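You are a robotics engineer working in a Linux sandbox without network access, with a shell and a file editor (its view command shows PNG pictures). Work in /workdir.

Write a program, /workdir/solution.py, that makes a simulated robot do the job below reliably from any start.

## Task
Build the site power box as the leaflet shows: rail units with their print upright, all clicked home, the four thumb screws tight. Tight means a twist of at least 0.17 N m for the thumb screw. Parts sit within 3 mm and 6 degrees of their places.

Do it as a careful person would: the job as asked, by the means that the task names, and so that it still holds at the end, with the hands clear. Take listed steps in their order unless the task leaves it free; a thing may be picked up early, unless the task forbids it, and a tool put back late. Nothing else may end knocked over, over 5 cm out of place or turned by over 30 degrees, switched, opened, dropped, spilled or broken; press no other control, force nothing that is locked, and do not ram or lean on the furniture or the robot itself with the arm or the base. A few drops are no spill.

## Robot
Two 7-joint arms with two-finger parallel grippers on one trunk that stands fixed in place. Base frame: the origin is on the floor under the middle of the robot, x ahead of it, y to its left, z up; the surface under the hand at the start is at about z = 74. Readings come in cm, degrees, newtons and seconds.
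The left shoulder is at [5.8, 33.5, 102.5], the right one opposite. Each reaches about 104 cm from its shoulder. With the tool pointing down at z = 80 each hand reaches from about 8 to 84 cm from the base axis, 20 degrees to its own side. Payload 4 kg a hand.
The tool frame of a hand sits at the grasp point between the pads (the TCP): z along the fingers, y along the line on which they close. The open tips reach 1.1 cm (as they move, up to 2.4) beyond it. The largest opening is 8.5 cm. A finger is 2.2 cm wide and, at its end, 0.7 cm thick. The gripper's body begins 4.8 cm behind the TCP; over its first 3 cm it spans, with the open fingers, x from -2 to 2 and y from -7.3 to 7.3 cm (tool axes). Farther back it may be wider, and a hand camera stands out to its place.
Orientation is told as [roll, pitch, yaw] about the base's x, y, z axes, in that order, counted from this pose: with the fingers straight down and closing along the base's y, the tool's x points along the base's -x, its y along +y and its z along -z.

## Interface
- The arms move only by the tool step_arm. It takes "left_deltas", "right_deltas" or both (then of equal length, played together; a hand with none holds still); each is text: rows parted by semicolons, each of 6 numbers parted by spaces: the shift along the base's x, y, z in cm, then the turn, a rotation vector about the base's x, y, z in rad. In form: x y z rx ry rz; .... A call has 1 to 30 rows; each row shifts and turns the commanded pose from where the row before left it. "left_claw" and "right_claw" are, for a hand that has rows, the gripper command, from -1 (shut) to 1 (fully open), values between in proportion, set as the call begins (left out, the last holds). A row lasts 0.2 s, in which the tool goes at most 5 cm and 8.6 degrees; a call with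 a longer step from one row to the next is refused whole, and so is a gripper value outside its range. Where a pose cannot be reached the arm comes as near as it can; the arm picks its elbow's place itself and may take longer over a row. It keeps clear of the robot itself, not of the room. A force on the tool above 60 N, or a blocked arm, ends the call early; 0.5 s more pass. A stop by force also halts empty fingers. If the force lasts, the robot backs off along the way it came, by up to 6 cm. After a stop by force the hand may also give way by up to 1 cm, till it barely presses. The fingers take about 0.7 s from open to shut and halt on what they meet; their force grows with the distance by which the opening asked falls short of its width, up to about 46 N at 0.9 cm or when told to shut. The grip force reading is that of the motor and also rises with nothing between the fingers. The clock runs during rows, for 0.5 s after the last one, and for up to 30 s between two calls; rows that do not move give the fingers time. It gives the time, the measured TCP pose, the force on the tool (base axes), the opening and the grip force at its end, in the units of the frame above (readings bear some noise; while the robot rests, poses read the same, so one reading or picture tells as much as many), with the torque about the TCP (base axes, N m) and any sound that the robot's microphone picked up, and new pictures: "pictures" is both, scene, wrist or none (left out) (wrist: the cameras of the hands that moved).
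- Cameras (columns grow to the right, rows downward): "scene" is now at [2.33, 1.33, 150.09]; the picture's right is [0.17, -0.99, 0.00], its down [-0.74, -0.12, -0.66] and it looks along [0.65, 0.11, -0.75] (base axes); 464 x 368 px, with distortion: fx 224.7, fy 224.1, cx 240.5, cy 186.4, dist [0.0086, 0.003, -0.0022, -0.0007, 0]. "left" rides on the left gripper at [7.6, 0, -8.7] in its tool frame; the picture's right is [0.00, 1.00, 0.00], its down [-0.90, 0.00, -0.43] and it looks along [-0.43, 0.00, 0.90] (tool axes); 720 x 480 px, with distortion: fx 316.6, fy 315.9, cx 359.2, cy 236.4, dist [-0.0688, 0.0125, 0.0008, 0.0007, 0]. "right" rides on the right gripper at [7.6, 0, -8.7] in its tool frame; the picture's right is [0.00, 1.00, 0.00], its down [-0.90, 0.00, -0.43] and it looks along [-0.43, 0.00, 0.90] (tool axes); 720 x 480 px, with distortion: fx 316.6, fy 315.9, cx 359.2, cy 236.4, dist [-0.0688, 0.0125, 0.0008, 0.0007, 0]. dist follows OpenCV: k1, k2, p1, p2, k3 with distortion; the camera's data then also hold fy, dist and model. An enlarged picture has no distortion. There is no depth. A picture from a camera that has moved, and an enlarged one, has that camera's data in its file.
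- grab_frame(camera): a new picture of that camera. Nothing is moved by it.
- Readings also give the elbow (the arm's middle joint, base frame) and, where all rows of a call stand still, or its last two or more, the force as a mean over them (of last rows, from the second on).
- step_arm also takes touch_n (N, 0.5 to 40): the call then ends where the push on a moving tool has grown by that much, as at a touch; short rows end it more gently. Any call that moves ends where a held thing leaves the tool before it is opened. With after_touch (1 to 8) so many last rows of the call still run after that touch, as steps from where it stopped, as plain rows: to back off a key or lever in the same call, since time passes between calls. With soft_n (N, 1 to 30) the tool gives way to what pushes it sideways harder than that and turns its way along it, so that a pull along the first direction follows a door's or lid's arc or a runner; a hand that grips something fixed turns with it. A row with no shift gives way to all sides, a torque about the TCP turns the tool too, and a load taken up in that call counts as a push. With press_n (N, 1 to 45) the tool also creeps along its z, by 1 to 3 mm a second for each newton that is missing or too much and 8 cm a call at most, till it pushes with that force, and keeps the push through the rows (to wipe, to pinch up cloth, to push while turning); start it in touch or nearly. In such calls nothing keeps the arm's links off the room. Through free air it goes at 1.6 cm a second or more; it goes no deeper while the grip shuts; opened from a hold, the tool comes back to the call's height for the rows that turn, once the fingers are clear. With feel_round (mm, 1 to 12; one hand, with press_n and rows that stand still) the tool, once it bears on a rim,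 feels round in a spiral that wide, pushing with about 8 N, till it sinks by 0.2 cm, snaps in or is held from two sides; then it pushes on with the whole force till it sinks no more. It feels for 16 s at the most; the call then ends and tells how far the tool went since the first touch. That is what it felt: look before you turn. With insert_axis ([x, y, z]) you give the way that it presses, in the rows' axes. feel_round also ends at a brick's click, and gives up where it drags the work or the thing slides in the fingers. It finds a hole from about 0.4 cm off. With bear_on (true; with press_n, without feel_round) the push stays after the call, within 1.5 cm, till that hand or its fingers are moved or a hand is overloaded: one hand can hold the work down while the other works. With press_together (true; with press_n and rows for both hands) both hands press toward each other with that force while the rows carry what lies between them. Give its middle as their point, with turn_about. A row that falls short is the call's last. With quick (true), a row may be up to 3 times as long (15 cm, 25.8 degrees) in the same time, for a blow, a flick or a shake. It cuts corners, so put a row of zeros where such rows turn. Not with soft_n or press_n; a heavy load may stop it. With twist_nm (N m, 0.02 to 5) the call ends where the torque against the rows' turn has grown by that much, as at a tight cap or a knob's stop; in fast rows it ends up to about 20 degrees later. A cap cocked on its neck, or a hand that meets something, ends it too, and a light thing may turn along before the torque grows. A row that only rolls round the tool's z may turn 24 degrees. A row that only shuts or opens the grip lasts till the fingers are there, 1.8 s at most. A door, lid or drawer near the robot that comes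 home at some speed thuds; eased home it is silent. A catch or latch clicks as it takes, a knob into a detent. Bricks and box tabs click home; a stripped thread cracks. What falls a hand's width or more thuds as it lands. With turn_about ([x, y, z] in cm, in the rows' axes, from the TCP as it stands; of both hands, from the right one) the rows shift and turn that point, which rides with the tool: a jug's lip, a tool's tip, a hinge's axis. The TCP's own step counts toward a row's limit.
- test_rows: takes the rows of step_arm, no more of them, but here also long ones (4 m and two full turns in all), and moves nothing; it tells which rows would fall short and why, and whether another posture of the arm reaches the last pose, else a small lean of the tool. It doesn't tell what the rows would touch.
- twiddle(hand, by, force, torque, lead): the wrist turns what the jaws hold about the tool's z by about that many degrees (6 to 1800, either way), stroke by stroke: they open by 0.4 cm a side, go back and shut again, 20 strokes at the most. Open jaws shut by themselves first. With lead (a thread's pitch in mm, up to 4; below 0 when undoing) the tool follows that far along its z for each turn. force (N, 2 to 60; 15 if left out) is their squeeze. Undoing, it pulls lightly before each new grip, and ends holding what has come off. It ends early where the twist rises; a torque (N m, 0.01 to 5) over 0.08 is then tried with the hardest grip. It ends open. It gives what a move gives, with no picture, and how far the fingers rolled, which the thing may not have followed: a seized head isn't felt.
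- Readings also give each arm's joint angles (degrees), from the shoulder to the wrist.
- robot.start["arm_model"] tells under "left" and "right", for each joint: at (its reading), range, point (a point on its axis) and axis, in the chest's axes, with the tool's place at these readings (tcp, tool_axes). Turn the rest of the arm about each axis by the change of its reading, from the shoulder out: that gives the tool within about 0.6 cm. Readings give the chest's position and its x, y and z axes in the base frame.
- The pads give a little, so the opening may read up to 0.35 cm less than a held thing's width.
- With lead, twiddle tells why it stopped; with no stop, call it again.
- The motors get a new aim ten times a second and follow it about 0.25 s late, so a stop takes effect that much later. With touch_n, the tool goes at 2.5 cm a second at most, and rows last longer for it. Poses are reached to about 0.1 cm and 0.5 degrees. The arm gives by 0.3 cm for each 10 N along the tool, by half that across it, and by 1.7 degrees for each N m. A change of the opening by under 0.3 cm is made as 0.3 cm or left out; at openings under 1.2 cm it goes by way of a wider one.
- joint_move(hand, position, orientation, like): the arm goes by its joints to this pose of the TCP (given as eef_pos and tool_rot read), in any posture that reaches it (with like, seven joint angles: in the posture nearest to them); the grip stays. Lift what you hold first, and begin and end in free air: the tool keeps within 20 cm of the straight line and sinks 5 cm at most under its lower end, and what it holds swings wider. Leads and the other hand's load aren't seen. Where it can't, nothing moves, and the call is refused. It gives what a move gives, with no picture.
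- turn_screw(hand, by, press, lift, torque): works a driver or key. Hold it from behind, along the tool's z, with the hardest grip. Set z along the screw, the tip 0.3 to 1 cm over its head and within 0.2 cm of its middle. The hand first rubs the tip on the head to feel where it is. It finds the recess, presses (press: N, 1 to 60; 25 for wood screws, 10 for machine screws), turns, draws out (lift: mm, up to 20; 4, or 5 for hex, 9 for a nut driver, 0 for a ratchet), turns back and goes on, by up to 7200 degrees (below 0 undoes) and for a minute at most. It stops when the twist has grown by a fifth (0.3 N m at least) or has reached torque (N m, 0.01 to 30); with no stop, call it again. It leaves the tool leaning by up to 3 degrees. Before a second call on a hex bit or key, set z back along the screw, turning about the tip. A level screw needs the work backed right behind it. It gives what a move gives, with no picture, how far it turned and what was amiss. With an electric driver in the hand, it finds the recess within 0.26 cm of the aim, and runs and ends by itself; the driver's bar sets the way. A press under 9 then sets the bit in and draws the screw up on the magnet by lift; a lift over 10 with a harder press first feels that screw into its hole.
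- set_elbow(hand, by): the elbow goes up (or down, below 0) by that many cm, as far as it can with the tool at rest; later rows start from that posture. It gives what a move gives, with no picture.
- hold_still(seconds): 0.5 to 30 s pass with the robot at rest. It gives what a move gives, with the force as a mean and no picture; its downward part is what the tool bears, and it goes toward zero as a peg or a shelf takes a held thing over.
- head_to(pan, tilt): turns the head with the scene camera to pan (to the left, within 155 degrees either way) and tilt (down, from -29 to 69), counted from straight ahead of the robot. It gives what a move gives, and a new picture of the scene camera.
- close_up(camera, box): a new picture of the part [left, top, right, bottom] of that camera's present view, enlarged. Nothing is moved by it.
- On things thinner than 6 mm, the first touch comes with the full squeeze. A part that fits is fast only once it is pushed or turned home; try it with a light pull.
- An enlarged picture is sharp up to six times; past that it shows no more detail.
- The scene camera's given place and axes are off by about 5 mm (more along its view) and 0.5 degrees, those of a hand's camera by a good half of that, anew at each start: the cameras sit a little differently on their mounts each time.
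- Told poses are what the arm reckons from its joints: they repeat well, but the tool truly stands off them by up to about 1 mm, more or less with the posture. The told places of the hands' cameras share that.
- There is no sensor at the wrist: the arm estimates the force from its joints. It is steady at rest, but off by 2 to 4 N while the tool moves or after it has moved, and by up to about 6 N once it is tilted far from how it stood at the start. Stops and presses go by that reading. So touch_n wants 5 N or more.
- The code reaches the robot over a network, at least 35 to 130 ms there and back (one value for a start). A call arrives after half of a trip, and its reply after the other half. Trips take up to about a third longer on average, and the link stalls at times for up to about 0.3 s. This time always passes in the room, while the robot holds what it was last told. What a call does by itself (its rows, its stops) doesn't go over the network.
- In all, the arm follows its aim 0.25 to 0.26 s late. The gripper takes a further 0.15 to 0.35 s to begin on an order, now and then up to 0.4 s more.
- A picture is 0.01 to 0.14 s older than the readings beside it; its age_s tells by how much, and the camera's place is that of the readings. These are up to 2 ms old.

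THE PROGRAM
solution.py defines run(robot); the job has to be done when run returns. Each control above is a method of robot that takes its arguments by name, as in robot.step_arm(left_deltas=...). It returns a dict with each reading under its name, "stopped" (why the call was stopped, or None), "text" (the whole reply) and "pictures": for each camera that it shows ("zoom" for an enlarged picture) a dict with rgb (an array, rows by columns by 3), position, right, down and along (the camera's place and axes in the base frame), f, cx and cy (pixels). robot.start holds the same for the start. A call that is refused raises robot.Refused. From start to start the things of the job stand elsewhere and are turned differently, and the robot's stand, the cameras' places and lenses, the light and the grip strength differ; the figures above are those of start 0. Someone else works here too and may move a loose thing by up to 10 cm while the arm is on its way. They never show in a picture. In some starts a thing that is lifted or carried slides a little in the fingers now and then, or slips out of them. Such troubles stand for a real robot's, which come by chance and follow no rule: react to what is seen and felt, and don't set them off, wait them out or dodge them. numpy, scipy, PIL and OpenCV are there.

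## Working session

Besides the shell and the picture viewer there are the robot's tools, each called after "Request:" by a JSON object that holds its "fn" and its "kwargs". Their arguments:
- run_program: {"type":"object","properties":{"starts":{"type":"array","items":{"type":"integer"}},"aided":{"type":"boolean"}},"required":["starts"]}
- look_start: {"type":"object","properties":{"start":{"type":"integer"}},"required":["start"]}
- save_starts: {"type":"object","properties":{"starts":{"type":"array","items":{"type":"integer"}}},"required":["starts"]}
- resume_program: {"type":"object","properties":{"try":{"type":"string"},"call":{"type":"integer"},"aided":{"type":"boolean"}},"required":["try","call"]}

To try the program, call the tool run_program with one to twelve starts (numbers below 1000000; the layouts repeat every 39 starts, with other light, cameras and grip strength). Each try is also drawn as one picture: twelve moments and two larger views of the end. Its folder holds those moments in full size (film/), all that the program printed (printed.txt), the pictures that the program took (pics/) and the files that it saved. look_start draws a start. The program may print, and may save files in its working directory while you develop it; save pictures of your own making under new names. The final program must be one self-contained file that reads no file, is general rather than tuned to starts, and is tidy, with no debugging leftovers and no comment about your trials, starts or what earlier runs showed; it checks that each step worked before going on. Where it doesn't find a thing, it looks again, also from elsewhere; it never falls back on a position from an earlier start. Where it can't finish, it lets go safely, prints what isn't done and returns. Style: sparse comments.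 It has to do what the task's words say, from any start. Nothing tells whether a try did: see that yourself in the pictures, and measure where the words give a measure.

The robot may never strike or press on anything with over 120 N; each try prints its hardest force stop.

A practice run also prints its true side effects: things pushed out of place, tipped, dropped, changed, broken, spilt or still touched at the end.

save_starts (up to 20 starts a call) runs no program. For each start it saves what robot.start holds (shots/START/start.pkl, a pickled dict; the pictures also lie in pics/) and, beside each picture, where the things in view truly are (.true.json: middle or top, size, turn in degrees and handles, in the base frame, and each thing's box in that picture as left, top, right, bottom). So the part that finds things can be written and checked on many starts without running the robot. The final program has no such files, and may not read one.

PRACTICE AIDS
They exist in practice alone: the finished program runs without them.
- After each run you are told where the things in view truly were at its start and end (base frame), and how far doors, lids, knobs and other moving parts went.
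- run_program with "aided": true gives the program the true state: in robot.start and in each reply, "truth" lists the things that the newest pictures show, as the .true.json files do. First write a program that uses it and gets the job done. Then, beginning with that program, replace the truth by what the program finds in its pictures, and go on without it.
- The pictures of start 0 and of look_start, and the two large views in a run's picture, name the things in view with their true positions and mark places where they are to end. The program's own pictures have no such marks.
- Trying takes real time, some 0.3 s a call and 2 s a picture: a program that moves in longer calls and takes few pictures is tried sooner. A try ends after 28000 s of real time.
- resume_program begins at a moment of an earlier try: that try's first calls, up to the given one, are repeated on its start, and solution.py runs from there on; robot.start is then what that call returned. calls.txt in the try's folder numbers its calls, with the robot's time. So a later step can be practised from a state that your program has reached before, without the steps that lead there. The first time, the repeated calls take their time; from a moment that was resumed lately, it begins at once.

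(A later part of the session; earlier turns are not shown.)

```bash
cd /workdir; cat src/20_sight.py src/30_scene.py
```

```text
# ---------------------------------------------------------------- seeing

def camera_pose(shot):
    u, _, v = np.linalg.svd(np.c_[shot["right"], shot["down"], shot["along"]])
    return pose(shot["position"], u @ v)


class Camera:
    """What has been learned about a hand's camera: its error on the mount and its colour balance."""

    def __init__(self):
        self.correction, self.gain = np.eye(4), np.ones(3, np.float32)

    def balance(self, pictures):
        pixels = np.vstack([p.rgb[::4, ::4].reshape(-1, 3) for p in pictures]) + 1.0
        hue = np.log(pixels[:, 1:] / pixels[:, :1])
        chosen = (hue[:, 0] > 0.12) & (hue[:, 0] < 0.7) & (np.abs(hue[:, 0] - hue[:, 1] - 0.08) < 0.25) & (pixels[:, 1] > 60)
        for _ in range(3):
            chosen = (np.linalg.norm(hue - np.median(hue[chosen], 0), axis=1) < 0.12) & (pixels[:, 1] > 60)
        self.gain = (TABLE_TINT / np.median(pixels[chosen], 0)).astype(np.float32)


class Picture:
    def __init__(self, shot, camera, tool, gap, shadow=0.25):
        self.rgb, self.camera, self.told, self.shadow = np.asarray(shot["rgb"]), camera, camera_pose(shot), shadow
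        self.focal, self.middle = shot["f"], np.array([shot["cx"], shot["cy"]])
        self.size = np.array(self.rgb.shape[1::-1])
        self.fingers = (finger_shape(round(gap, 1)), tool)

    @cached_property
    def colours(self):
        return opponent(np.where(self.rgb.min(-1, keepdims=True) > 245, 255, self.rgb * self.camera.gain).astype(np.float32))

    @property
    def pose(self):
        return self.told @ self.camera.correction

    @property
    def eye(self):
        return self.pose[:3, 3]

    def project(self, points):
        local = (points - self.eye) @ self.pose[:3, :3]
        return local[..., :2] / np.maximum(local[..., 2:], 1.0) * self.focal + self.middle

    def shows(self, points, margin=6):
        pixels = self.project(points)
        return np.all((pixels > margin) & (pixels < self.size - margin), -1) & ((points - self.eye) @ self.pose[:3, 2] > 4)

    def rays(self, pixels):
        return np.c_[(pixels - self.middle) / self.focal, np.ones(len(pixels))] @ self.pose[:3, :3].T

    def on_level(self, pixels, z):
        rays = self.rays(pixels)
        return self.eye + rays * ((z - self.eye[2]) / np.minimum(rays[:, 2:], -0.05))

    def sample(self, pixels):
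        pixels = np.float32(pixels)
        return cv2.remap(self.colours, pixels[..., 0], pixels[..., 1], cv2.INTER_LINEAR, borderMode=cv2.BORDER_REPLICATE)

    def suits(self, colour, material, lit):
        """How well colours suit materials, allowing for the hand's own shadow."""
        return np.maximum(likeness(colour, material, lit), self.shadow * likeness(colour, material, False))

    def paint(self, image, shape, at, scale, offset=0.0, values=None):
        """Draws a shape into a scaled image, low solids first."""
        solids = [apply(at, points) for points in shape.solids]
        for k in np.argsort([points[:, 2].max() for points in solids]):
            corners = cv2.convexHull(np.int32((((self.project(solids[k]) + 0.5) * scale - 0.5) - offset) * 8))
            cv2.fillConvexPoly(image, corners, int(shape.material[k] + 1 if values is None else values[k]), shift=3)


class Edges:
    """Points on the edges of a thing as a picture should show them, each with the nearby edges that it does show."""

    def __init__(self, thing, others, picture, reach):
        self.picture, eye, own = picture, picture.eye, thing.parts
        spacing = max(4 * np.linalg.norm(thing.centre - eye) / picture.focal, thing.kind.shape.radius / 45)
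        found = [(at, *shape.outline(apply(inv(at), eye), spacing)) for shape, at in own]
        points = np.vstack([apply(at, p) for at, p, _ in found])
        along = np.vstack([d @ at[:3, :3].T for at, _, d in found])
        shown = picture.shows(points)
        points, along = points[shown], along[shown]
        across = unit(np.cross(along, points - eye))
        far = np.linalg.norm(points - eye, axis=1)
        aside = across * (1.5 * far / picture.focal)[:, None]
        sides = cast(own + others + [picture.fingers], eye, np.vstack([points - aside, points + aside]))
        depth, material, normal, owner = [v.reshape(2, len(points), *v.shape[1:]) for v in sides]
        mine = (owner >= 0) & (owner < len(own))
        crease = mine.all(0) & (material[0] == material[1])
        keep = (mine.any(0) & (depth.max(0) > 1 - 0.15 / far) & (mine | (depth > 1 - 0.15 / far)).all(0)
                & np.where(crease, np.sum(normal[0] * normal[1], 1) < 0.6, material[0] != material[1]))
        keep &= ~(crease & (material[0] == MATERIALS.index("black")))
        self.points, self.crease, self.count = points[keep], crease[keep], int(keep.sum())
        self.pixel = np.median(far) / picture.focal if self.count else 1.0
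        if self.count:
            self.match(along[keep], across[keep], material[:, keep], normal[:, keep, 2] > 0.75, mine[:, keep], reach)

    def match(self, along, across, material, lit, mine, reach):
        picture, pixels = self.picture, self.picture.project(self.points)
        tangent = unit(picture.project(self.points + 0.01 * along) - pixels)
        normal = tangent[:, ::-1] * (1, -1)
        normal *= np.sign(np.sum(normal * (picture.project(self.points + 0.01 * across) - pixels), 1))[:, None]
        self.slope = np.stack([np.sum((picture.project(self.points + 0.001 * e) - pixels) * normal, 1) for e in np.eye(3)], 1) * 1000
        half = int(np.clip(reach / self.pixel, 3, 70)) + 5
        steps = np.arange(-half, half + 1)
        line = pixels[:, None] + steps[:, None] * normal[:, None]
        profile = np.mean([picture.sample(line + k * tangent[:, None]) for k in (-2.4, -1.2, 0, 1.2, 2.4)], 0)
        rise = np.linalg.norm(gaussian_filter1d(profile, 1.1, axis=1, order=1) * (1, 0.55, 1.3), axis=-1)
        suits = [picture.suits(gaussian_filter1d(profile, 0.8, axis=1), m[:, None], up[:, None]) for m, up in zip(material, lit)]
        sides = []
        for k, shift in ((0, 1), (1, -1)):
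            expected, opposite = [np.maximum(np.roll(suits[j], 2 * shift, 1), np.roll(suits[j], 4 * shift, 1)) for j in (k, 1 - k)]
            sides.append(np.where(mine[k][:, None], 0.1 + 0.9 * expected, np.maximum(expected, 0.6 - 0.5 * opposite)))
        weight = np.sqrt(sides[0] * sides[1]) ** 1.5 * np.clip((rise - 0.7) / (rise + 2), 0, 1)
        weight[(rise <= np.roll(rise, 1, 1)) | (rise < np.roll(rise, -1, 1)) | (np.abs(steps) > half - 4)] = 0
        best = np.argsort(-weight, axis=1)[:, :5]
        before, peak, after = [np.take_along_axis(np.roll(rise, k, 1), best, 1) for k in (1, 0, -1)]
        self.offsets = steps[best] + np.clip(0.5 * (before - after) / np.minimum(before - 2 * peak + after, -1e-6), -0.5, 0.5)
        self.weights = np.take_along_axis(weight, best, 1) * np.where(self.crease, 0.3, 1)[:, None]

    def jacobian(self, frame):
        return np.c_[self.slope @ frame[:3, :3], np.cross(self.points - frame[:3, 3], self.slope) @ frame[:3, :3]]

    def pull(self, shift, blur):
        """For each point: where the picture wants it, and how firmly."""
        blur = max(blur / self.pixel, 0.7)
        shares = self.weights * np.exp(-((self.offsets - shift[:, None]) / blur) ** 2 / 2)
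        total = shares.sum(1)
        firmness = total / (total + 0.15) / blur ** 2 / max(2.0, self.count / 60)
        return np.sum(shares * self.offsets, 1) / (total + 1e-9), firmness

    def support(self, slack=0.06):
        """The share of the outline that the picture bears out, and the number of points tried."""
        if not self.count or self.crease.all():
            return 0.0, 0
        near = self.weights * np.exp(-(self.offsets / max(slack / self.pixel, 1.3)) ** 2 / 2)
        return float(np.mean(np.minimum(near.max(1)[~self.crease] / 0.3, 1))), int(np.sum(~self.crease))


ON_TABLE = np.r_[2, 2, 0.004, np.radians([0.03, 0.03, 15])]
NUDGED = ON_TABLE * (0.25, 0.25, 1, 1, 1, 0.4)
IN_HAND = np.r_[0.12, 0.05, 0.1, np.radians([0.4, 0.8, 0.4])]
SLID = IN_HAND * (3, 1, 4, 1, 7, 1)
ROUGH, FINE = (0.6, 0.3, 0.14, 0.06, 0.03), (0.25, 0.1, 0.04, 0.02)


def fit(thing, pictures, others, spread=ON_TABLE, frame=None, blurs=ROUGH):
    """Moves a thing to where the pictures show its edges, as far as the spread about the frame allows."""
    start, state = thing.pose, np.zeros(6)
    frame = pose(thing.centre) if frame is None else frame
    for blur in blurs:
        views = [e for e in (Edges(thing, others, p, 2.5 * blur) for p in pictures) if e.count]
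        jacobians, step = [e.jacobian(frame @ pose(state[:3])) for e in views], np.zeros(6)
        for sharpening in (1, 1, 0.8, 0.8, 0.6, 0.6):
            stiffness, force = np.diag(spread ** -2.0), -state / spread ** 2
            for e, j in zip(views, jacobians):
                wanted, firmness = e.pull(j @ step, blur * sharpening)
                stiffness, force = stiffness + j.T @ (j * firmness[:, None]), force + j.T @ (firmness * wanted)
            step = np.linalg.solve(stiffness, force)
        state += step
        thing.pose = frame @ twist(state) @ inv(frame) @ start


def support(thing, pictures, others, slack=0.06):
    shares, counts = np.array([Edges(thing, others, p, 3 * slack).support(slack) for p in pictures]).T
    return shares @ counts / max(counts.sum(), 1), int(counts.sum())


def covering(thing, picture, count):
    """About count pixels over a thing's box in a picture, and the area that each stands for."""
    corners = picture.project(apply(thing.pose, thing.kind.shape.corners))
    low, high = corners.min(0), corners.max(0)
    step = np.sqrt(np.prod(high - low) / count)
    return grid(*[np.arange(a, b, step) for a, b in zip(low, high)]), (step * np.linalg.norm(thing.centre - picture.eye) / picture.focal) ** 2


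def compare(thing, others, picture, pixels):
    """At each pixel: the material expected, how well the colour suits it, and whether the thing itself should show."""
    _, material, normal, owner = cast(thing.parts + others + [picture.fingers], picture.eye, picture.eye + 20 * picture.rays(pixels))
    inside = np.all((pixels > 3) & (pixels < picture.size - 4), -1)
    suits = picture.suits(picture.sample(pixels[None])[0], material, normal[:, 2] > 0.75)
    return material, suits * inside, inside & (owner >= 0) & (owner < len(thing.parts))


def exposure(thing, picture, others):
    """The share of a thing that a picture should show."""
    if not picture.shows(apply(thing.pose, thing.kind.shape.corners), -100).any():
        return 0.0
    pixels, _ = covering(thing, picture, 300)
    whole = cast(thing.parts, picture.eye, picture.eye + 20 * picture.rays(pixels))[3] >= 0
    return compare(thing, others, picture, pixels)[2].sum() / max(whole.sum(), 1)


def judge(thing, pictures, others, slack=0.1):
    """How well outline and colours in the pictures bear out a thing's pose, from 0 to 1."""
    found = [compare(thing, others, p, covering(thing, p, 400)[0]) for p in pictures]
    suits = np.concatenate([np.minimum(suits[shown] / 0.4, 1) for _, suits, shown in found])
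    return support(thing, pictures, others, slack)[0] * np.sqrt(suits.sum() / max(len(suits), 1))


def orient(thing, pictures, others):
    """Turns a thing to the one of its lookalike poses whose lever, dot or holes show; tells by how many cm2 it leads."""
    twins = [Thing(thing.kind, thing.pose @ by) for by in thing.kind.alike]
    scores = np.zeros(len(twins))
    for picture in pictures:
        pixels, area = covering(thing, picture, 6000)
        materials, suits, _ = map(np.array, zip(*[compare(twin, others, picture, pixels) for twin in twins]))
        marks = np.isin(materials, thing.kind.marks).any(0) & (materials != materials[0]).any(0)
        scores += np.minimum(suits[:, marks] / 0.4, 1).sum(1) * area
    lead = scores.max() - np.sort(scores)[-2]
    if lead > 0.15:
        thing.pose = twins[scores.argmax()].pose
    return lead


def calibrate(pictures, things, others):
    """Finds the cameras' errors on their mounts from several views of things on the table."""
    cameras = list(dict.fromkeys(p.camera for p in pictures))
    mount_error, arm_error = np.r_[[0.35] * 3, [0.006] * 3], np.r_[[0.04] * 3, [0.0006] * 3]
    unknowns = cameras + pictures + things
    spread = np.concatenate([mount_error] * len(cameras) + [arm_error] * len(pictures) + [ON_TABLE] * len(things))
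    starts = [c.correction for c in cameras] + [p.told for p in pictures] + [t.pose for t in things]
    frames, state = {t: pose(t.centre) for t in things}, np.zeros(len(spread))
    for blur in (0.7, 0.45, 0.25, 0.12, 0.06, 0.03):
        views, step = [], np.zeros(len(spread))
        for picture, thing in itertools.product(pictures, things):
            if picture.shows(thing.centre, -100):
                e = Edges(thing, others + [part for t in things if t is not thing for part in t.parts], picture, 2.5 * blur)
                if e.count:
                    columns = np.concatenate([6 * unknowns.index(u) + np.arange(6) for u in (picture.camera, picture, thing)])
                    views.append((e, columns, np.c_[-np.tile(e.jacobian(picture.pose), 2), e.jacobian(frames[thing])]))
        for sharpening in (1, 1, 0.8, 0.6):
            stiffness, force = np.diag(spread ** -2.0), -state / spread ** 2
            for e, columns, j in views:
                wanted, firmness = e.pull(j @ step[columns], blur * sharpening)
                stiffness[np.ix_(columns, columns)] += j.T @ (j * firmness[:, None])
                force[columns] += j.T @ (firmness * wanted)
            step = np.linalg.solve(stiffness, force)
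        state += step
        for unknown, start, six in zip(unknowns, starts, state.reshape(-1, 6)):
            if unknown in cameras:
                unknown.correction = start @ twist(six)
            elif unknown in pictures:
                unknown.told = start @ twist(six)
            else:
                unknown.pose = unknown.kind.settled(frames[unknown] @ twist(six) @ inv(frames[unknown]) @ start)


class Search:
    """Matches a kind's outline and colours against the parts of a picture that nothing known explains."""

    def __init__(self, kind, picture, known, table):
        self.kind, self.picture, shape = kind, picture, kind.shape
        self.cell = max(0.16, shape.radius / 32)
        self.scale = min(1.0, (picture.eye[2] - TABLE_Z) / picture.focal / self.cell)
        colours = cv2.resize(picture.colours, None, fx=self.scale, fy=self.scale, interpolation=cv2.INTER_AREA)
        taken = np.zeros(colours.shape[:2], np.uint8)
        for other, at in known + [picture.fingers]:
            if picture.shows(apply(at, other.corners), -300).any():
                layer = np.zeros_like(taken)
                picture.paint(layer, other, at, self.scale)
                taken |= layer
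        pixels = grid(np.arange(taken.shape[0]), np.arange(taken.shape[1]))[:, ::-1]
        self.places = picture.on_level((pixels + 0.5) / self.scale - 0.5, TABLE_Z + min(shape.centre[2], 2)).reshape(*taken.shape, 3)
        self.free = free = (taken == 0) & np.all(np.abs(self.places[..., :2] - table) < TABLE_HALF + 3, -1)
        self.bare = bare = likeness(colours, 0, False)
        self.materials = list(dict.fromkeys([kind.colour, *shape.material[~shape.hollow]]))
        suits = [np.maximum(likeness(colours, m), 0.6 * likeness(colours, m, False)) for m in self.materials]
        suits = [s ** 4 / (s ** 3 + bare ** 3 + 1e-9) for s in suits]
        self.gains = [np.float32((1.25 * s - 0.25 - 0.7 * bare * (1 - s)) * free) for s in suits]
        self.own = np.float32(suits[0] * free)

    def spots(self, count=4):
        """Likely middles, as (amount of the kind's colour, cell)."""
        size = max(self.kind.shape.radius * 0.35, 0.6) / self.cell
        amount = cv2.GaussianBlur(self.own, (0, 0), size, borderType=cv2.BORDER_CONSTANT)
        rows, columns = np.nonzero((amount >= cv2.dilate(amount, np.ones((int(size) * 2 + 1,) * 2))) & (amount > 0.04))
        return sorted(((amount[r, c], (r, c)) for r, c in zip(rows, columns)), reverse=True)[:count]

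    def best(self, cell):
        """The best pose near a cell for each way of lying, as (score, pose)."""
        picture, shape, results = self.picture, self.kind.shape, []
        room = int(shape.radius * 0.75 / self.cell) + 3
        ring = np.ones((2 * int(0.6 / self.cell + 1) + 1,) * 2, np.uint8)
        for rest in self.kind.rests[self.kind is SCREW:]:
            turns = spaced(-110, -70, 2) if self.kind is LEAFLET else spaced(0, 360, min(15, 50 / shape.radius + 1))[:-1]
            level = apply(rest, shape.centre)[2]
            middle = picture.on_level((np.array([cell[::-1]]) + 0.5) / self.scale - 0.5, level)[0]
            poses = pose(middle * (1, 1, 0), turn("z", turns)) @ rest
            pixels = (picture.project(apply(poses, shape.corners)).reshape(-1, 2) + 0.5) * self.scale - 0.5
            low = np.maximum(pixels.min(0), -200).astype(int) - len(ring)
            width, height = np.minimum(pixels.max(0), np.add(self.own.shape[::-1], 200)).astype(int) + len(ring) - low
            shift = np.float32([[1, 0, room - low[0]], [0, 1, room - low[1]]])
            windows = [cv2.warpAffine(g, shift, (width + 2 * room, height + 2 * room)) for g in self.gains + [self.own]]
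            trials = []
            for at in poses:
                labels = np.zeros((height, width), np.uint8)
                picture.paint(labels, shape, at, self.scale, low)
                body = np.uint8(labels > 0)
                masks = [labels == m + 1 for m in self.materials] + [-0.7 * (cv2.dilate(body, ring) - body)]
                scores = sum(cv2.matchTemplate(w, np.float32(m), cv2.TM_CCORR) for w, m in zip(windows, masks))
                _, score, _, place = cv2.minMaxLoc(scores)
                there = picture.on_level(picture.project(middle)[None] + np.subtract(place, room) / self.scale, level)[0]
                trials.append((score * self.cell ** 2, pose(there - middle) @ at))
            results.append(max(trials, key=lambda trial: trial[0]))
        return results




# ---------------------------------------------------------------- the table and what is on it

LARGE = [[CASE], [COVER], [LEAFLET], [STRIP]]
SMALL = [OUTLETS + RAIL_UNITS, [BUSBAR, GLAND], [WINDOW], [SCREW]]
CONVINCING = 0.55
UNSEEN = Shape([block("black", 3, 3, (0, 0.3))])


def table_middle(shot):
    """Finds the teal table top in the head camera's picture."""
    xs, ys = np.arange(0, 141.0), np.arange(-110, 111.0)
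    points = apply(inv(camera_pose(shot)), grid(xs, ys, [TABLE_Z]))
    lens = np.array([[shot["f"], 0, shot["cx"]], [0, shot["fy"], shot["cy"]], [0, 0, 1.0]])
    pixels = cv2.projectPoints(points, np.zeros(3), np.zeros(3), lens, np.array(shot["dist"], float))[0]
    light = np.log(cv2.remap(np.asarray(shot["rgb"]), np.float32(pixels.reshape(len(xs), len(ys), 2)), None, cv2.INTER_LINEAR) + 5.0)
    hue = light[..., 1:] - light[..., :1]
    sample = hue[35:95, 60:170].reshape(-1, 2)
    sample = sample[(sample[:, 0] > 0.12) & (sample[:, 0] > sample[:, 1] - 0.15)]
    teal = np.exp(-(np.linalg.norm(hue - np.median(sample[sample[:, 1] > np.median(sample[:, 1])], 0), axis=-1) / 0.15) ** 4)
    cover = cv2.boxFilter(teal, -1, tuple(int(v) for v in 2 * TABLE_HALF[::-1]), borderType=cv2.BORDER_CONSTANT)
    i, j = np.unravel_index(cover.argmax(), cover.shape)
    return np.array([xs[i], ys[j]]) - 0.5


class Scene:
    """What is believed about the things on the table; a thing without a pose is lost."""

    def __init__(self, table):
        self.table, self.case, self.blocked = table, Thing(CASE), []
        self.things = [self.case, Thing(LEAFLET), Thing(STRIP)] + [Thing(kind) for kind, _ in STEPS]

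    @property
    def known(self):
        return [t for t in self.things if t.pose is not None]

    @property
    def lost(self):
        return [t for t in self.things if t.pose is None]

    def parts(self, *but):
        return [part for t in self.known if t not in but for part in t.parts]

    def relief(self, *but):
        return Relief(self.table, self.parts(*but) + self.blocked)

    def block(self, place):
        """Keeps away from a place at which something unseen was felt."""
        self.blocked.append((UNSEEN, pose(np.r_[place[:2, 3], TABLE_Z])))

    def guesses(self, kind, count, pictures, single):
        """Fitted poses of a kind among what the pictures leave unexplained, as (merit, thing)."""
        known, chosen, results = self.parts(), [], []
        searches = [Search(kind, picture, known, self.table) for picture in pictures]
        spots = [(amount * (1 - 0.4 * np.abs(2 * np.divide(cell, s.own.shape) - 1).max() ** 4), k, cell)
                 for k, s in enumerate(searches) for amount, cell in s.spots(count + 3)]
        for _, k, cell in sorted(spots, reverse=True):
            place = searches[k].places[cell]
            if len(chosen) < 2 * count + 3 and sum(np.linalg.norm(place - other) < 0.7 * kind.shape.radius for other in chosen) < 2:
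                chosen.append(place)
                for score, at in searches[k].best(cell):
                    guess = Thing(kind, at)
                    guess.seated = self.case.seated * (kind is CASE)
                    if score > 0 and np.all(np.abs(guess.centre[:2] - self.table) < TABLE_HALF + 2):
                        fit(guess, [pictures[k]], known)
                        shares = [exposure(guess, p, known) if p is pictures[k] or not single else 0 for p in pictures]
                        views = [p for p, share in zip(pictures, shares) if share > (0.05 if kind is LEAFLET else 0.3)]
                        if views:
                            fit(guess, views, known, blurs=FINE)
                            whole = 1 if kind is LEAFLET else min(1, 0.4 + max(shares))
                            likely = 0.7 if guess.pose[2, 2] < -0.9 else 1
                            results.append((judge(guess, views, known) * whole * likely, guess))
        return results

    def search(self, pictures, groups=(*LARGE, *SMALL), single=False):
        """Looks for lost things, large ones first, and takes the most convincing guesses first."""
        for group in groups:
            for least in (0.72, CONVINCING, CONVINCING):
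                wanted = [t.kind for t in self.lost if t.kind in group]
                guesses = [g for kind in dict.fromkeys(wanted) for g in self.guesses(kind, wanted.count(kind), pictures, single)]
                for merit, guess in sorted(guesses, key=lambda g: -g[0]):
                    thing = next((t for t in self.lost if t.kind is guess.kind), None)
                    if thing and merit > least * guess.kind.plainness and not any(guess.overlaps(t) for t in self.known):
                        thing.pose, thing.merit = guess.kind.settled(guess.pose), merit
                        self.orient(thing, [p for p in pictures if p.shows(thing.centre)], self.parts(thing))

    def lose(self, thing):
        thing.last, thing.pose, thing.shunned = thing.centre, None, 0.0
        thing.oriented = len(thing.kind.alike) <= len(thing.kind.same)

    def confirm(self, picture, focus, carried=()):
        """Refits the things near a point that the picture shows; those that it belies are lost."""
        for thing in self.known:
            if thing.kind is LEAFLET or np.linalg.norm(thing.centre - focus) > 13 + thing.kind.shape.radius:
                continue
            others = self.parts(thing) + list(carried)
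            share = exposure(thing, picture, others) * (2 if thing.kind.shape.radius > 10 else 1)
            if share > 0.35:
                trial = copy.copy(thing)
                fit(trial, [picture], others, NUDGED)
                thing.merit = judge(trial, [picture], others)
                if thing.merit < 0.45 * thing.kind.plainness * min(1, share + 0.2):
                    self.lose(thing)
                elif share > 0.5:
                    thing.pose = thing.kind.settled(trial.pose)
                    self.orient(thing, [picture], others)

    def orient(self, thing, pictures, others):
        if len(thing.kind.alike) > len(thing.kind.same) and orient(thing, pictures, others) > 0.15:
            thing.pose, thing.oriented = thing.kind.settled(thing.pose), True

    def strangers(self, picture, carried=()):
        """Places on the table where the picture shows something unexplained."""
        search = Search(SCREW, picture, self.parts() + list(carried), self.table)
        inside = np.all(np.abs(search.places[..., :2] - self.table) < TABLE_HALF - 3, -1)
        odd = cv2.erode(np.uint8(search.free & inside & (search.bare < 0.02)), np.ones((6, 6)), borderValue=0)
        count, _, stats, middles = cv2.connectedComponentsWithStats(odd)
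        return [search.places[int(row), int(column)] for (column, row), size in zip(middles[1:], stats[1:, 4]) if size > 25]
```

```bash
cd /workdir; cat src/35_room.py src/50_plan.py
```

```text
# ---------------------------------------------------------------- room to move, ways to hold

class Relief:
    """The height of the table and of all that stands on it, grown by several margins."""
    CELL = 0.125
    MARGINS = (0.125, 0.5, 1.25, 2.0)

    def __init__(self, table, parts):
        self.origin = table - TABLE_HALF
        heights = np.full((2 * TABLE_HALF / self.CELL).astype(int), TABLE_Z, np.float32)
        for shape, at in parts:
            for index in np.flatnonzero(~shape.hollow):
                cells = (apply(at, shape.solids[index])[:, :2] - self.origin) / self.CELL
                low, high = np.clip([cells.min(0), cells.max(0) + 2], 0, heights.shape).astype(int)
                window = heights[low[0]:high[0], low[1]:high[1]]
                if window.size:
                    inside = cv2.fillConvexPoly(np.zeros(window.shape, np.uint8), cv2.convexHull(np.int32((cells - low)[:, ::-1] * 8)), 1, shift=3)
                    xs, ys = [self.origin[k] + self.CELL * np.arange(low[k], high[k]) for k in (0, 1)]
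                    tops = [-(a * xs[:, None] + b * ys + d) / c for a, b, c, d in shape.planes[shape.owner == index] @ inv(at) if c > 0.3]
                    np.maximum(window, np.min(tops, 0) * inside, out=window)
        widths = [2 * round(margin / self.CELL) + 1 for margin in self.MARGINS]
        kernels = [cv2.getStructuringElement(cv2.MORPH_ELLIPSE if w < 30 else cv2.MORPH_RECT, (w, w)) for w in widths]
        self.levels = [cv2.dilate(heights, kernel) + margin for kernel, margin in zip(kernels, self.MARGINS)]

    def under(self, points, level):
        cells = np.clip(((points[..., :2] - self.origin) / self.CELL + 0.5).astype(int), 0, np.subtract(self.levels[0].shape, 1))
        return self.levels[level][cells[..., 0], cells[..., 1]]

    def lacking(self, poses, points, level):
        """How much higher each pose has to be for its points to be clear."""
        points = apply(poses, points)
        return (self.under(points, level) - points[..., 2]).max(-1)


@lru_cache(64)
def hand_points(shut, opening):
    tips, links, body = hand_boxes(shut, opening)
    tips = box_points(tips, 0.4)
    return tips[(tips[:, 2] > fingertip(shut) - 0.7) | (np.abs(tips[:, 0]) > 0.74)], box_points(links, 1.1), box_points(body, 2.5)


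@lru_cache(64)
def bulk_points(kind):
    corners = kind.shape.corners
    return box_points([np.transpose([corners.min(0), corners.max(0)])], 2.0)


class Grasps:
    """The ways to hold a kind: tool poses in its frame, with gaps and a cost for a poor hold."""

    def __init__(self, kind):
        found = []
        for width, half, (bottom, top), frame, (least, most), extra in kind.holds:
            face = grid(spaced(-half, half, 0.15), [0], spaced(bottom, top, 0.15))
            tips, links, body = hand_boxes(width + 0.3, width + 0.3)
            edges = np.vstack([box_points(tips[:2], 0.55), box_points(links[:1] + links[2:], 1.0), box_points(body[1:3], 1.5)])
            reach = min(half + 0.8, 4)
            places = grid(spaced(-reach, reach, 0.15 if half < 3 else 0.8), [0], np.arange(top + 0.1, bottom - 1.2, -0.15))
            for lean, flip in itertools.product([a for a in range(-most, most + 1, 15) if abs(a) >= least], (0, 180)):
                tools = backed(pose(places, turn("y", lean) @ turn("z", flip) @ DOWN), fingertip(width))
                local = apply(inv(tools), face) - (0, 0, fingertip(width))
                touching = (np.abs(local[..., 0]) < 1.1) & (local[..., 2] < 0) & (local[..., 2] > -3.5)
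                area = touching.mean(1) * 2 * half * (top - bottom)
                middle = touching @ face / np.maximum(touching.sum(1), 1)[:, None]
                off_centre = np.abs(np.sum(touching * local[..., 0], 1)) / np.maximum(touching.sum(1), 1)
                deep = np.sum(touching * -local[..., 2], 1) / np.maximum(touching.sum(1), 1)
                full = min(2 * half, 2.2) * min(top - bottom, 2.0)
                cost = (0.8 * np.maximum(full / (area + 1e-3), 1) + (middle[:, 0] / max(half / 3, 1)) ** 2 + 2 * off_centre ** 2
                        + np.maximum(deep - 1.3, 0))
                tools, spots, cost = frame @ tools[cost < 5], places[cost < 5], cost[cost < 5] + extra
                points, family = apply(tools, edges), len(found)
                inside = np.all((points > kind.shape.corners.min(0) - 0.2) & (points < kind.shape.corners.max(0) + 0.2), -1)
                if inside.any():
                    inside[inside] = kind.shape.clearance(points[inside]) < 0.12
                free = np.flatnonzero(~inside.any(1))
                free = free[np.argsort(cost[free])]
                for k in free[np.union1d(*[np.unique(spots[free, axis], return_index=True)[1] for axis in (0, 2)])]:
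                    found += [(tools[k], width, min(width + room, WIDEST), cost[k] + tight, family) for room, tight in ((1.1, 0), (0.55, 1.5))]
        self.tools, self.widths, self.openings, self.costs, self.families = map(np.array, zip(*found))

    def clear(self, chosen, tools, relief, give=0.0):
        """Whether the hand has room at each tool pose, with the gaps of the chosen grasps."""
        result = np.zeros(len(chosen), bool)
        for gaps in set(zip(self.widths[chosen], self.openings[chosen])):
            rest = np.flatnonzero((self.widths[chosen] == gaps[0]) & (self.openings[chosen] == gaps[1]))
            for level, points in enumerate(hand_points(*gaps)):
                rest = rest[relief.lacking(tools[rest], points, level) < give]
            result[rest] = True
        return result


grasps_of = lru_cache(None)(Grasps)


def tilt(tools):
    return np.degrees(np.arccos(np.clip(-tools[..., 2, 2], -1, 1)))


# ---------------------------------------------------------------- planning

class Move(NamedTuple):
    """Take a thing with an arm and a grasp, and put it at a place: in an anchor's frame, or on the table."""
    cost: float
    thing: Thing
    arm: Arm
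    grasp: int
    place: np.ndarray
    anchor: Thing = None

    @property
    def goal(self):
        return self.place if self.anchor is None else self.anchor.pose @ self.place

    @property
    def hold(self):
        return grasps_of(self.thing.kind).tools[self.grasp]

    @contextmanager
    def shunned_on_failure(self):
        try:
            yield
        except Failed:
            families = grasps_of(self.thing.kind).families
            mine = np.array([name == self.arm.name for name in HANDS])
            self.thing.shunned = self.thing.shunned + 4.0 * np.outer(mine, families == families[self.grasp])
            raise


def upright(at):
    return at[2, 2] > 0.9


def standoff(tool):
    return raised(backed(tool, 3), 5)


class Planner:
    """Finds the next move that brings one thing nearer to its seat in the case."""

    def __init__(self, scene, arms, thing, seat, *ignored):
        self.scene, self.arms, self.thing, self.kind, self.seat = scene, arms, thing, thing.kind, seat
        self.grasps, self.relief = grasps_of(thing.kind), scene.relief(thing, *ignored)

    def costs(self, at, wanted=True, lift=6.0, ease=45, steepest=61):
        """What it costs each arm to hold the thing at a pose with each grasp."""
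        tools = at @ self.grasps.tools
        chosen = np.flatnonzero(wanted & (tilt(tools) < steepest) & (np.abs(tools[:, 2, 1]) < 0.2))
        chosen = chosen[self.grasps.clear(chosen, tools[chosen], self.relief)]
        costs, tools = np.full((len(self.arms), len(tools)), np.inf), tools[chosen]
        for k, arm in enumerate(self.arms):
            costs[k, chosen] = arm.kinematics.strain(raised(tools[:, None], [0, lift])).mean(1) + (tilt(tools) / ease) ** 2
        return costs

    def leading(self, costs, count):
        """Marks the cheapest few grasps of each family."""
        costs, marked = costs.min(0), np.zeros(costs.shape[1], bool)
        for family in np.unique(self.grasps.families[np.isfinite(costs)]):
            members = np.flatnonzero((self.grasps.families == family) & np.isfinite(costs))
            marked[members[np.argsort(costs[members])[:count]]] = True
        return marked

    @cached_property
    def taking(self):
        tools = standoff(self.thing.pose @ self.grasps.tools)
        way = [np.minimum(distance(arm.aim, tools) / 8, 1) + np.minimum(angle(arm.aim, tools) / 60, 1) for arm in self.arms]
        lift = self.relief.lacking(self.thing.pose, bulk_points(self.kind), 3) + 1
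        return self.costs(self.thing.pose, lift=lift) + self.grasps.costs + np.array(way) + self.thing.shunned

    def seating(self, place, wanted=True, anchor=None):
        at = (anchor or self.scene.case).pose @ place
        lift = self.relief.lacking(at, bulk_points(self.kind), 2)
        sideways = np.degrees(np.arccos(-(at @ self.grasps.tools @ self.arms[0].mount)[:, 2, 2]))
        return self.costs(at, wanted, lift, *((45, 61) if self.kind is SCREW else (18, 31))) + (np.maximum(sideways - 55, 0) / 12) ** 2

    def cheapest(self, costs, place, anchor=None):
        arm, grasp = np.unravel_index(costs.argmin(), costs.shape)
        return Move(costs[arm, grasp], self.thing, self.arms[arm], grasp, place, anchor)

    def direct(self):
        wanted = self.leading(self.taking, 4) if self.kind is SCREW else np.isfinite(self.taking).any(0)
        places = self.seat @ self.kind.same
        return min((self.cheapest(self.taking + self.seating(place, wanted), place, self.scene.case) for place in places), key=lambda m: m.cost)

    def onward(self, rest):
        """For each arm and grasp: the cost of the move after the thing has been put down in a rest."""
        if upright(rest) or self.kind is SCREW:
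            wanted = np.abs((rest @ self.grasps.tools)[:, 2, 1]) < 0.2
            return np.min([self.seating(place, wanted) for place in self.seat @ self.kind.same], 0) + self.grasps.costs
        tools = self.kind.rests[0] @ self.grasps.tools
        return np.tile(np.where(tilt(tools) < 61, (tilt(tools) / 45) ** 2 + self.grasps.costs, np.inf), (len(self.arms), 1))

    def free_spots(self, rest, near, spots=None, away=None):
        """Poses on the table with room around them, and what each costs, the handiest first."""
        if spots is None:
            places = grid(*[middle + np.arange(7 - half, half - 7, 3.5) for middle, half in zip(self.scene.table, TABLE_HALF)], [0])
            spots = (pose(places)[:, None] @ yawed(heading(self.scene.case.pose) + np.arange(0, 360, 30)) @ rest).reshape(-1, 4, 4)
        points = apply(spots, bulk_points(self.kind))
        free, roomy = [self.relief.under(points, k).max(1) < TABLE_Z + Relief.MARGINS[k] + 0.05 for k in (2, 3)]
        extra = (distance(spots, near) + distance(spots, self.scene.case.pose)) / 30 + 1.5 * ~roomy
        if away is not None:
            free &= distance(spots, away) > 16
        nearest = np.flatnonzero(free)[np.argsort(extra[free])][:1500]
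        return spots[nearest], extra[nearest]

    def stow(self, arm):
        """Where an arm can set down what it holds, as it holds it."""
        moves = []
        for rest in (self.kind.rests[:, None] @ self.kind.alike).reshape(-1, 4, 4)[self.kind is SCREW:]:
            spots, extra = self.free_spots(rest, arm.aim)
            tools = spots @ inv(arm.hold)
            costs = extra + arm.kinematics.strain(raised(tools, 3)) + (tilt(tools) / 45) ** 2 + angle(arm.aim, tools) / 60
            best = np.argsort(costs)[:100]
            best = best[(tilt(tools[best]) < 70) & self.grasps.clear(np.full(len(best), arm.grasp), tools[best], self.relief, 0.1)]
            moves += [Move(costs[k], self.thing, arm, arm.grasp, spots[k]) for k in best[:1] if np.isfinite(costs[k])]
        if not moves:
            raise Failed(f"there is no room for the {self.kind.name}")
        return min(moves, key=lambda m: m.cost)

    def via(self, rest, spots=None, away=None):
        """The best move to a free spot on the table from which the thing can go on."""
        onward = self.onward(rest)
        spots, extra = self.free_spots(rest, self.thing.pose, spots, away)
        legs, hopes = [], extra
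        tips = backed(rest @ self.grasps.tools, -fingertip(self.grasps.widths))
        sound = (tilt(tips) < 61) & (np.abs(tips[:, 2, 1]) < 0.2) & (tips[:, 2, 3] - 1.1 * np.abs(tips[:, 2, 0]) > TABLE_Z + Relief.MARGINS[0])
        for costs in (self.taking, onward):
            costs = np.where(sound, costs, np.inf)
            legs.append((costs, self.leading(costs, 8)))
            hope = np.full(len(spots), np.inf)
            for k, arm in enumerate(self.arms):
                best = np.flatnonzero(self.leading(costs[k:k + 1], 1))
                best = best[np.argsort(costs[k, best])[:8]]
                if len(best) and len(spots):
                    there = raised(spots[:, None] @ self.grasps.tools[best], 4)
                    hope = np.minimum(hope, (arm.kinematics.strain(there) + (tilt(there) / 45) ** 2 + costs[k, best]).min(1))
            hopes = hopes + hope
        best = Move(np.inf, self.thing, None, 0, None)
        for k in np.argsort(hopes)[:120]:
            if hopes[k] > best.cost - 0.3 or not np.isfinite(hopes[k]):
                break
            first, second = [costs + self.costs(spots[k], wanted) for costs, wanted in legs]
            best = min(best, self.cheapest(first + second.min() + extra[k], spots[k]), key=lambda m: m.cost)
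        return best

    def move(self, earlier=None):
        """Straight to the seat if that can be done well, else by way of the table."""
        standing = self.kind.rests[0]
        direct = self.direct() if upright(self.thing.pose) or self.kind is SCREW else Move(np.inf, self.thing, None, 0, None)
        if direct.cost < 12 + 4 * self.thing.handled:
            return direct
        if earlier is not None and earlier.anchor is None:
            again = self.via(self.kind.settled(earlier.place), earlier.place[None])
            if again.cost < earlier.cost + 2:
                return again
        moves = [direct] + ([] if self.kind is SCREW else [self.via(standing)])
        if not upright(self.thing.pose) and min(m.cost for m in moves) > 28:
            moves.append(self.via(self.lying()))
        return min(moves, key=lambda m: m.cost)

    def lying(self):
        at = self.kind.settled(self.thing.pose)
        return pose(-apply(at, self.kind.shape.centre) * (1, 1, 0)) @ at


def next_move(scene, arms, things, seat, earlier=None):
    """The best next move for one of several like things; failing that, one that clears a neighbour away."""
    best = min((Planner(scene, arms, thing, seat).move(earlier) for thing in things), key=lambda m: m.cost)
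    if np.isfinite(best.cost):
        return best
    for thing in things:
        loose = [t for t in scene.known if t is not thing and t.kind.holds and t.kind is not COVER]
        for neighbour in sorted(loose, key=lambda t: np.linalg.norm(t.centre - thing.centre))[:4]:
            if np.isfinite(Planner(scene, arms, thing, seat, neighbour).move().cost):
                planner = Planner(scene, arms, neighbour, pose(dict(STEPS)[neighbour.kind]))
                for rest in [neighbour.kind.rests[0]] * (neighbour.kind is not SCREW) + [planner.lying()]:
                    move = planner.via(rest, away=thing.pose)
                    if np.isfinite(move.cost):
                        return move
    raise Failed(f"no way to take the {things[0].kind.name}")


def best_stroke(scene, arms, seat):
    """An arm and its clockwise stroke about a standing screw, as tool poses in the case's frame; the hand leans if it must."""
    relief, choices = scene.relief(), []
    for arm, lean, height in itertools.product(arms, (0, 15, -15, 30, -30, 45, -45), (2.8, 3.1, 3.4)):
        turns = turn("z", np.arange(0, -540, -7.5)) @ turn("y", lean) @ DOWN
        local = backed(pose(apply(seat, height * Z), turns), fingertip(SCREW_HEAD) - 0.8)
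        tools = scene.case.pose @ local
        strain = np.maximum(arm.kinematics.strain(tools), arm.kinematics.strain(raised(tools, 4)))
        for level, points in enumerate(hand_points(SCREW_HEAD + 0.8, SCREW_HEAD + 1)):
            strain[relief.lacking(tools, points, level) > 0] = np.inf
        for count in (7, 10, 13, 19, 25):
            costs = np.lib.stride_tricks.sliding_window_view(strain, count).max(1) + 70 / count + abs(lean) / 12 + 3 * height
            choices.append((costs.min() + (arm is not arms[0]), arm, local[costs.argmin():][:count:1 if lean else 3]))
    cost, arm, stroke = min(choices, key=lambda choice: choice[0])
    if not np.isfinite(cost):
        raise Failed("a thumb screw is out of reach")
    return arm, stroke
```

```bash
cd /workdir; cat src/60_job.py
```

```text
# ---------------------------------------------------------------- the job

AHEAD, AT_HAND = (150, 10, 570, 290), (70, 10, 650, 397)
WIDE_VIEWS = [(-19, 16), (-19, 45), (7, 45), (7, 16)]
CLOSE_VIEWS = [(-22, 11), (-22, 32), (-22, 53), (0, 53), (0, 32), (0, 11), (20, 11), (20, 32), (20, 53)]
CLICKING = RAIL_UNITS + OUTLETS + [WINDOW]
PROUD = {SCREW: 0.4, COVER: 0.3, WINDOW: 0.3}
TIGHT = 0.22


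class Job:
    def __init__(self, robot):
        readings = dict(robot.start)
        self.arms = [Arm(robot, name, readings) for name in HANDS]
        self.scene = Scene(table_middle(robot.start["pictures"]["scene"]))
        self.active, self.tight = self.arms[0], []

    def park(self, arm):
        arm.travel(pose((36, 48 * arm.kinematics.side, 105), turn("z", 180) @ DOWN), self.scene.relief(), opening=WIDEST)

    def use(self, arm):
        if self.active is not arm:
            self.park(self.active)
        self.active = arm

    # ------------------------------------------------------------ looking

    def overlook(self, point, far, arms=None, yaws=range(90, 271, 30), leans=(0, 25, 45)):
        """A picture of a point from far cm away, or None if there is no way there."""
        choices = []
        for arm in arms or self.arms:
            turns = pose(rotation=(turn("z", yaws)[:, None] @ turn("y", leans) @ DOWN).reshape(-1, 3, 3))
            cameras = turns @ arm.mount
            tools = pose(point - far * cameras[:, :3, :3] @ unit(np.array([0, -0.27, 1])) - cameras[:, :3, 3]) @ turns
            costs = arm.kinematics.strain(tools) + angle(arm.aim, tools) / 90 + 3 * (arm is not self.active)
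            choices.append((costs.min(), arm, tools[costs.argmin()]))
        cost, arm, tool = min(choices, key=lambda choice: choice[0])
        if np.isfinite(cost):
            with suppress(Failed):
                self.use(arm)
                arm.travel(tool, self.scene.relief(), opening=WIDEST)
                return arm.picture(AHEAD)

    def sweep(self, arm, views, far):
        """Pictures of the arm's half of the table, one by one."""
        for x, y in views:
            place = np.r_[self.scene.table + (x, y * arm.kinematics.side), TABLE_Z]
            picture = self.overlook(place, far, [arm], [180], [25]) or self.overlook(place, far - 3, [arm])
            if picture:
                yield picture

    def survey(self):
        scene, pictures = self.scene, []
        for arm in self.arms:
            arm.line(raised(arm.aim, max(0, 105 - arm.aim[2, 3])), opening=WIDEST)
        for arm in self.arms[::-1]:
            own = list(self.sweep(arm, WIDE_VIEWS, 48))
            own += filter(None, [self.overlook(np.r_[scene.table - (9, 0), TABLE_Z], 36, [arm], [yaw]) for yaw in (115, 245)])
            arm.camera.balance(own)
            pictures += own
        scene.search(pictures, LARGE, single=True)
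        calibrate(pictures, [t for t in scene.known if t.kind is not LEAFLET], [])
        scene.search(pictures)
        calibrate(pictures, [t for t in scene.known if t.kind not in (LEAFLET, WINDOW, SCREW, BUSBAR)], [])
        if scene.lost:
            self.recover([place for picture in pictures for place in scene.strangers(picture)])

    def rescan(self, place):
        picture = self.overlook(np.r_[place[:2], TABLE_Z], 38)
        if picture:
            self.scene.confirm(picture, place)
            self.scene.search([picture])

    def recover(self, suspects=()):
        """Looks for lost things: where they were and at unexplained places, then all over the table."""
        scene, tried = self.scene, []
        for place in [t.last for t in scene.lost if t.last is not None] + list(suspects):
            if scene.lost and all(np.linalg.norm(place - other) > 8 for other in tried):
                tried.append(place)
                self.rescan(place)
        for arm in sorted(self.arms, key=lambda arm: arm is not self.active):
            views = self.sweep(arm, CLOSE_VIEWS, 36)
            while scene.lost and (picture := next(views, None)):
                scene.search([picture])
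        for thing in scene.lost:
            thing.last = None

    def find(self, kind):
        """The things of a kind that lie on the table."""
        scene = self.scene
        if any(t.last is not None for t in scene.lost) or not {kind, CASE} <= {t.kind for t in scene.known}:
            self.recover()
        for wanted in (CASE, kind):
            if not any(t.kind is wanted for t in scene.known):
                raise Failed(f"the {wanted.name} is not to be seen")
        return [t for t in scene.known if t.kind is kind]

    def look(self, arm, focus):
        """Checks the surroundings of a point from where the hand is; returns the places near it that are unexplained."""
        scene, picture = self.scene, arm.picture(AT_HAND, shadow=1.0)
        carried = self.check_hold(arm, picture) if arm.held else []
        scene.confirm(picture, focus, carried)
        return [place for place in scene.strangers(picture, carried) if np.linalg.norm((place - focus)[:2]) < 10]

    def check_hold(self, arm, picture):
        """Measures how the thing lies in the fingers."""
        thing, others, pads = arm.held, self.scene.parts(), backed(arm.tool, 1 - fingertip(arm.gap))
        thing.pose = arm.tool @ arm.hold
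        fit(thing, [picture], others, IN_HAND, pads, FINE)
        thing.merit = judge(thing, [picture], others)
        arm.hold = inv(arm.tool) @ thing.pose
        return thing.parts

    def approach(self, kind, seat):
        """Plans a move and checks it from close by until it holds."""
        scene, move, seen, examined = self.scene, None, None, False
        for attempt in range(7):
            things = self.find(kind)
            move = next_move(scene, self.arms, [move.thing] if move and move.thing in things else things, seat, move)
            arm, thing = move.arm, move.thing
            view = arm.within_reach(standoff(thing.pose @ move.hold))
            if seen is thing and arm is self.active and (attempt > 3 or distance(arm.aim, view) < 8 and angle(arm.aim, view) < 35):
                return move
            with move.shunned_on_failure():
                self.use(arm)
                arm.travel(view, self.scene.relief(), [thing.pose @ move.hold], WIDEST)
            odd = self.look(arm, thing.centre)
            seen = thing if all(t.last is None for t in scene.lost) else None
            if seen and not examined and (odd or move.anchor is not None and not thing.oriented):
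                self.rescan(odd[0] if odd else thing.centre)
                seen, examined = None, True
        raise Failed(f"the {kind.name} could not be made out")

    # ------------------------------------------------------------ handling

    def take(self, move):
        arm, thing, grasps = move.arm, move.thing, grasps_of(move.thing.kind)
        tool = thing.pose @ move.hold
        arm.travel(tool, self.scene.relief(), opening=grasps.openings[move.grasp])
        if not arm.lower(tool, 12, 0.3):
            raise Failed(f"the fingers met something at the {thing.kind.name}")
        arm.grip(0.0)
        if not -0.45 < arm.gap - grasps.widths[move.grasp] < 0.25:
            arm.grip(grasps.openings[move.grasp])
            raise Failed(f"the fingers did not close on the {thing.kind.name}")
        arm.held, arm.hold, arm.grasp = thing, inv(move.hold), move.grasp
        self.scene.things.remove(thing)
        arm.free(glide(arm.aim, raised(arm.aim, 1.5), 0.75))

    def release(self, arm):
        thing = arm.held
        thing.pose = arm.tool @ arm.hold
        arm.grip(grasps_of(thing.kind).openings[arm.grasp])
        arm.held = None
        arm.line(raised(arm.aim, 2.5), 1.25)
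        return thing

    def hover(self, move):
        """Brings the held thing straight over its place and returns the tool's pose at that place."""
        arm = move.arm
        for _ in range(3):
            arm.travel(move.goal @ inv(arm.hold), self.scene.relief())
            self.look(arm, move.goal[:3, 3])
            if self.scene.case.pose is None:
                raise Failed("the case has moved")
            tool = move.goal @ inv(arm.hold)
            above = raised(tool, arm.aim[2, 3] - tool[2, 3])
            if distance(above, arm.aim) < 1 and angle(above, arm.aim) < 6:
                break
        planned = move.goal @ move.hold
        slid = distance(tool, planned) > 0.5 or angle(tool, planned) > 5
        if slid and not grasps_of(move.thing.kind).clear(np.array([arm.grasp]), tool[None], self.scene.relief(), 0.4)[0]:
            raise Failed(f"the {move.thing.kind.name} has slid in the fingers")
        arm.free(glide(arm.aim, above))
        return tool

    def set_down(self, move):
        arm, thing = move.arm, move.thing
        tool = self.hover(move)
        if not arm.lower(raised(tool, -0.15), 10, 0.8):
            self.scene.block(move.goal)
            raise Failed(f"something is under the {thing.kind.name}")
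        self.release(arm)
        thing.pose, thing.handled, thing.shunned = thing.kind.settled(thing.pose), thing.handled + 1, 0.0
        self.scene.things.append(thing)

    def feel_in(self, arm, tool, radius):
        """Lowers the held thing at its place, then at spots around that, until it sinks in."""
        allowed = PROUD.get(arm.held.kind, 0.7)
        for aside in [0 * X, *(turn("z", np.arange(0, 360, 60)) @ X * radius)]:
            spot = pose(aside) @ tool
            if aside.any():
                arm.free([raised(arm.aim, 0.6), raised(spot, arm.aim[2, 3] + 0.6 - spot[2, 3])])
            sunk = arm.lower(raised(spot, -1.5), 10, 1.5 + allowed)
            log("  proud %.2f" % (arm.tool[2, 3] - tool[2, 3]))
            if arm.emptied:
                raise Failed(f"the {arm.held.kind.name} slipped")
            if sunk:
                return arm.tool[2, 3] - tool[2, 3] > -0.9
        return False

    def press_home(self, arm):
        """Presses the held part down; one that should click and does not is pressed harder and tried with a light pull."""
        kind = arm.held.kind
        if kind not in (SCREW, COVER):
            arm.line(raised(arm.aim, -5), 1.0, touch_n=40)
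        if kind not in CLICKING or arm.clicked:
            return True
        rest = arm.aim
        arm.run(glide(rest, raised(rest, -1.5), 0.3) + [raised(rest, -1.5), rest])
        if arm.clicked or arm.line(raised(rest, 1), 0.25, touch_n=7)["stopped"]:
            arm.line(rest)
            return True
        return False

    def seat(self, move):
        arm, kind = move.arm, move.thing.kind
        for radius in (0.15, 0.3, 0.2):
            tool = self.hover(move)
            arm.clicked = False
            if self.feel_in(arm, tool, radius) and self.press_home(arm):
                log("  proud %.2f" % (arm.tool[2, 3] - tool[2, 3]))
                self.release(arm)
                self.scene.case.seated.append((kind, move.place))
                return
        raise Failed(f"the {kind.name} does not go into its place")

    def run_down(self, arm, stroke):
        """Turns a screw with the full grip: first past the length of its thread, then until a slow twist meets the torque."""
        step = angle(stroke[0], stroke[1])
        for turned in np.arange(0, 2 * SCREW_TURN, step * (len(stroke) - 1)):
            arm.grip(0.0)
            if abs(arm.gap - SCREW_HEAD) > 0.4:
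                raise Failed("the fingers did not close on the thumb screw")
            slow = round(22 / step) if turned > SCREW_TURN + 90 else 0
            if slow and "torque" in (arm.line(stroke[slow], 1.7, twist_nm=TIGHT)["stopped"] or ""):
                return
            arm.free(stroke[slow + 1:])
            arm.grip(SCREW_HEAD + 1)
            arm.free(stroke[-2::-1])
        raise Failed("a thumb screw does not tighten")

    def tighten(self, seat):
        scene = self.scene
        self.find(CASE)
        arm, stroke = best_stroke(scene, sorted(self.arms, key=lambda arm: arm is not self.active), seat)
        log("NOTE stroke", arm.name, len(stroke), tilt(stroke[0]).round())
        self.use(arm)
        arm.travel(arm.within_reach(standoff(scene.case.pose @ stroke[0])), scene.relief(), scene.case.pose @ stroke, WIDEST)
        self.look(arm, apply(scene.case.pose, seat[:3, 3]))
        if scene.case.pose is None:
            raise Failed("the case has moved")
        stroke = list(scene.case.pose @ stroke)
        arm.travel(stroke[0], scene.relief(), stroke, SCREW_HEAD + 1)
        try:
            if not arm.lower(stroke[0], 12, 0.3):
                raise Failed("the fingers met something at the thumb screw")
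            self.run_down(arm, stroke)
        finally:
            arm.grip(SCREW_HEAD + 1)
            arm.line(raised(arm.aim, 3))
        self.tight.append(seat)
        return True

    def let_go(self):
        """Frees the hand after a mishap."""
        arm, scene = self.active, self.scene
        for attempt in range(4):
            if arm.held and attempt == 3:
                arm.lower(raised(arm.aim, TABLE_Z - arm.aim[2, 3]), 10, 0)
                arm.grip(WIDEST)
            if arm.emptied or arm.held and attempt == 3:
                thing, arm.held = arm.held, None
                thing.pose = arm.tool @ arm.hold
                scene.things.append(thing)
                scene.lose(thing)
            if arm.held:
                with suppress(Failed):
                    self.set_down(Planner(scene, self.arms, arm.held, None).stow(arm))

    def advance(self, kind, seat):
        """One move toward seating a part; tells whether it is seated."""
        move = self.approach(kind, seat)
        with move.shunned_on_failure():
            self.take(move)
        if move.anchor is None:
            self.set_down(move)
            return False
        self.seat(move)
        return True

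    def persist(self, tries, action, *arguments):
        """Repeats an action until it tells that it is done."""
        trouble = Failed("a part could not be brought to its place")
        for _ in range(tries):
            try:
                if action(*arguments):
                    return
            except Failed as failure:
                trouble = failure
                log("FAILED", failure)
                self.let_go()
        raise trouble

    def build(self):
        for kind, place in STEPS[len(self.scene.case.seated):]:
            if kind is WINDOW:
                for seat in [seat for seated, seat in self.scene.case.seated if seated is SCREW]:
                    self.persist(3, self.tighten, seat)
            self.persist(12, self.advance, kind, raised(pose(place), SCREW_TRAVEL * (kind is SCREW)))

    def undone(self):
        missing = [f"{kind.name} not fitted" for kind, _ in STEPS[len(self.scene.case.seated):]]
        return missing + ["thumb screws not all tight"] * (len(self.tight) < len(BOSSES))


def run(robot):
    job = Job(robot)
    try:
        job.survey()
        job.build()
    except Failed as failure:
        print(f"Stopped, as {failure}.")
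    for arm in job.arms:
        with suppress(Failed):
            job.park(arm)
    print("Not done: " + ", ".join(job.undone()) if job.undone() else "The power box is built.")
```

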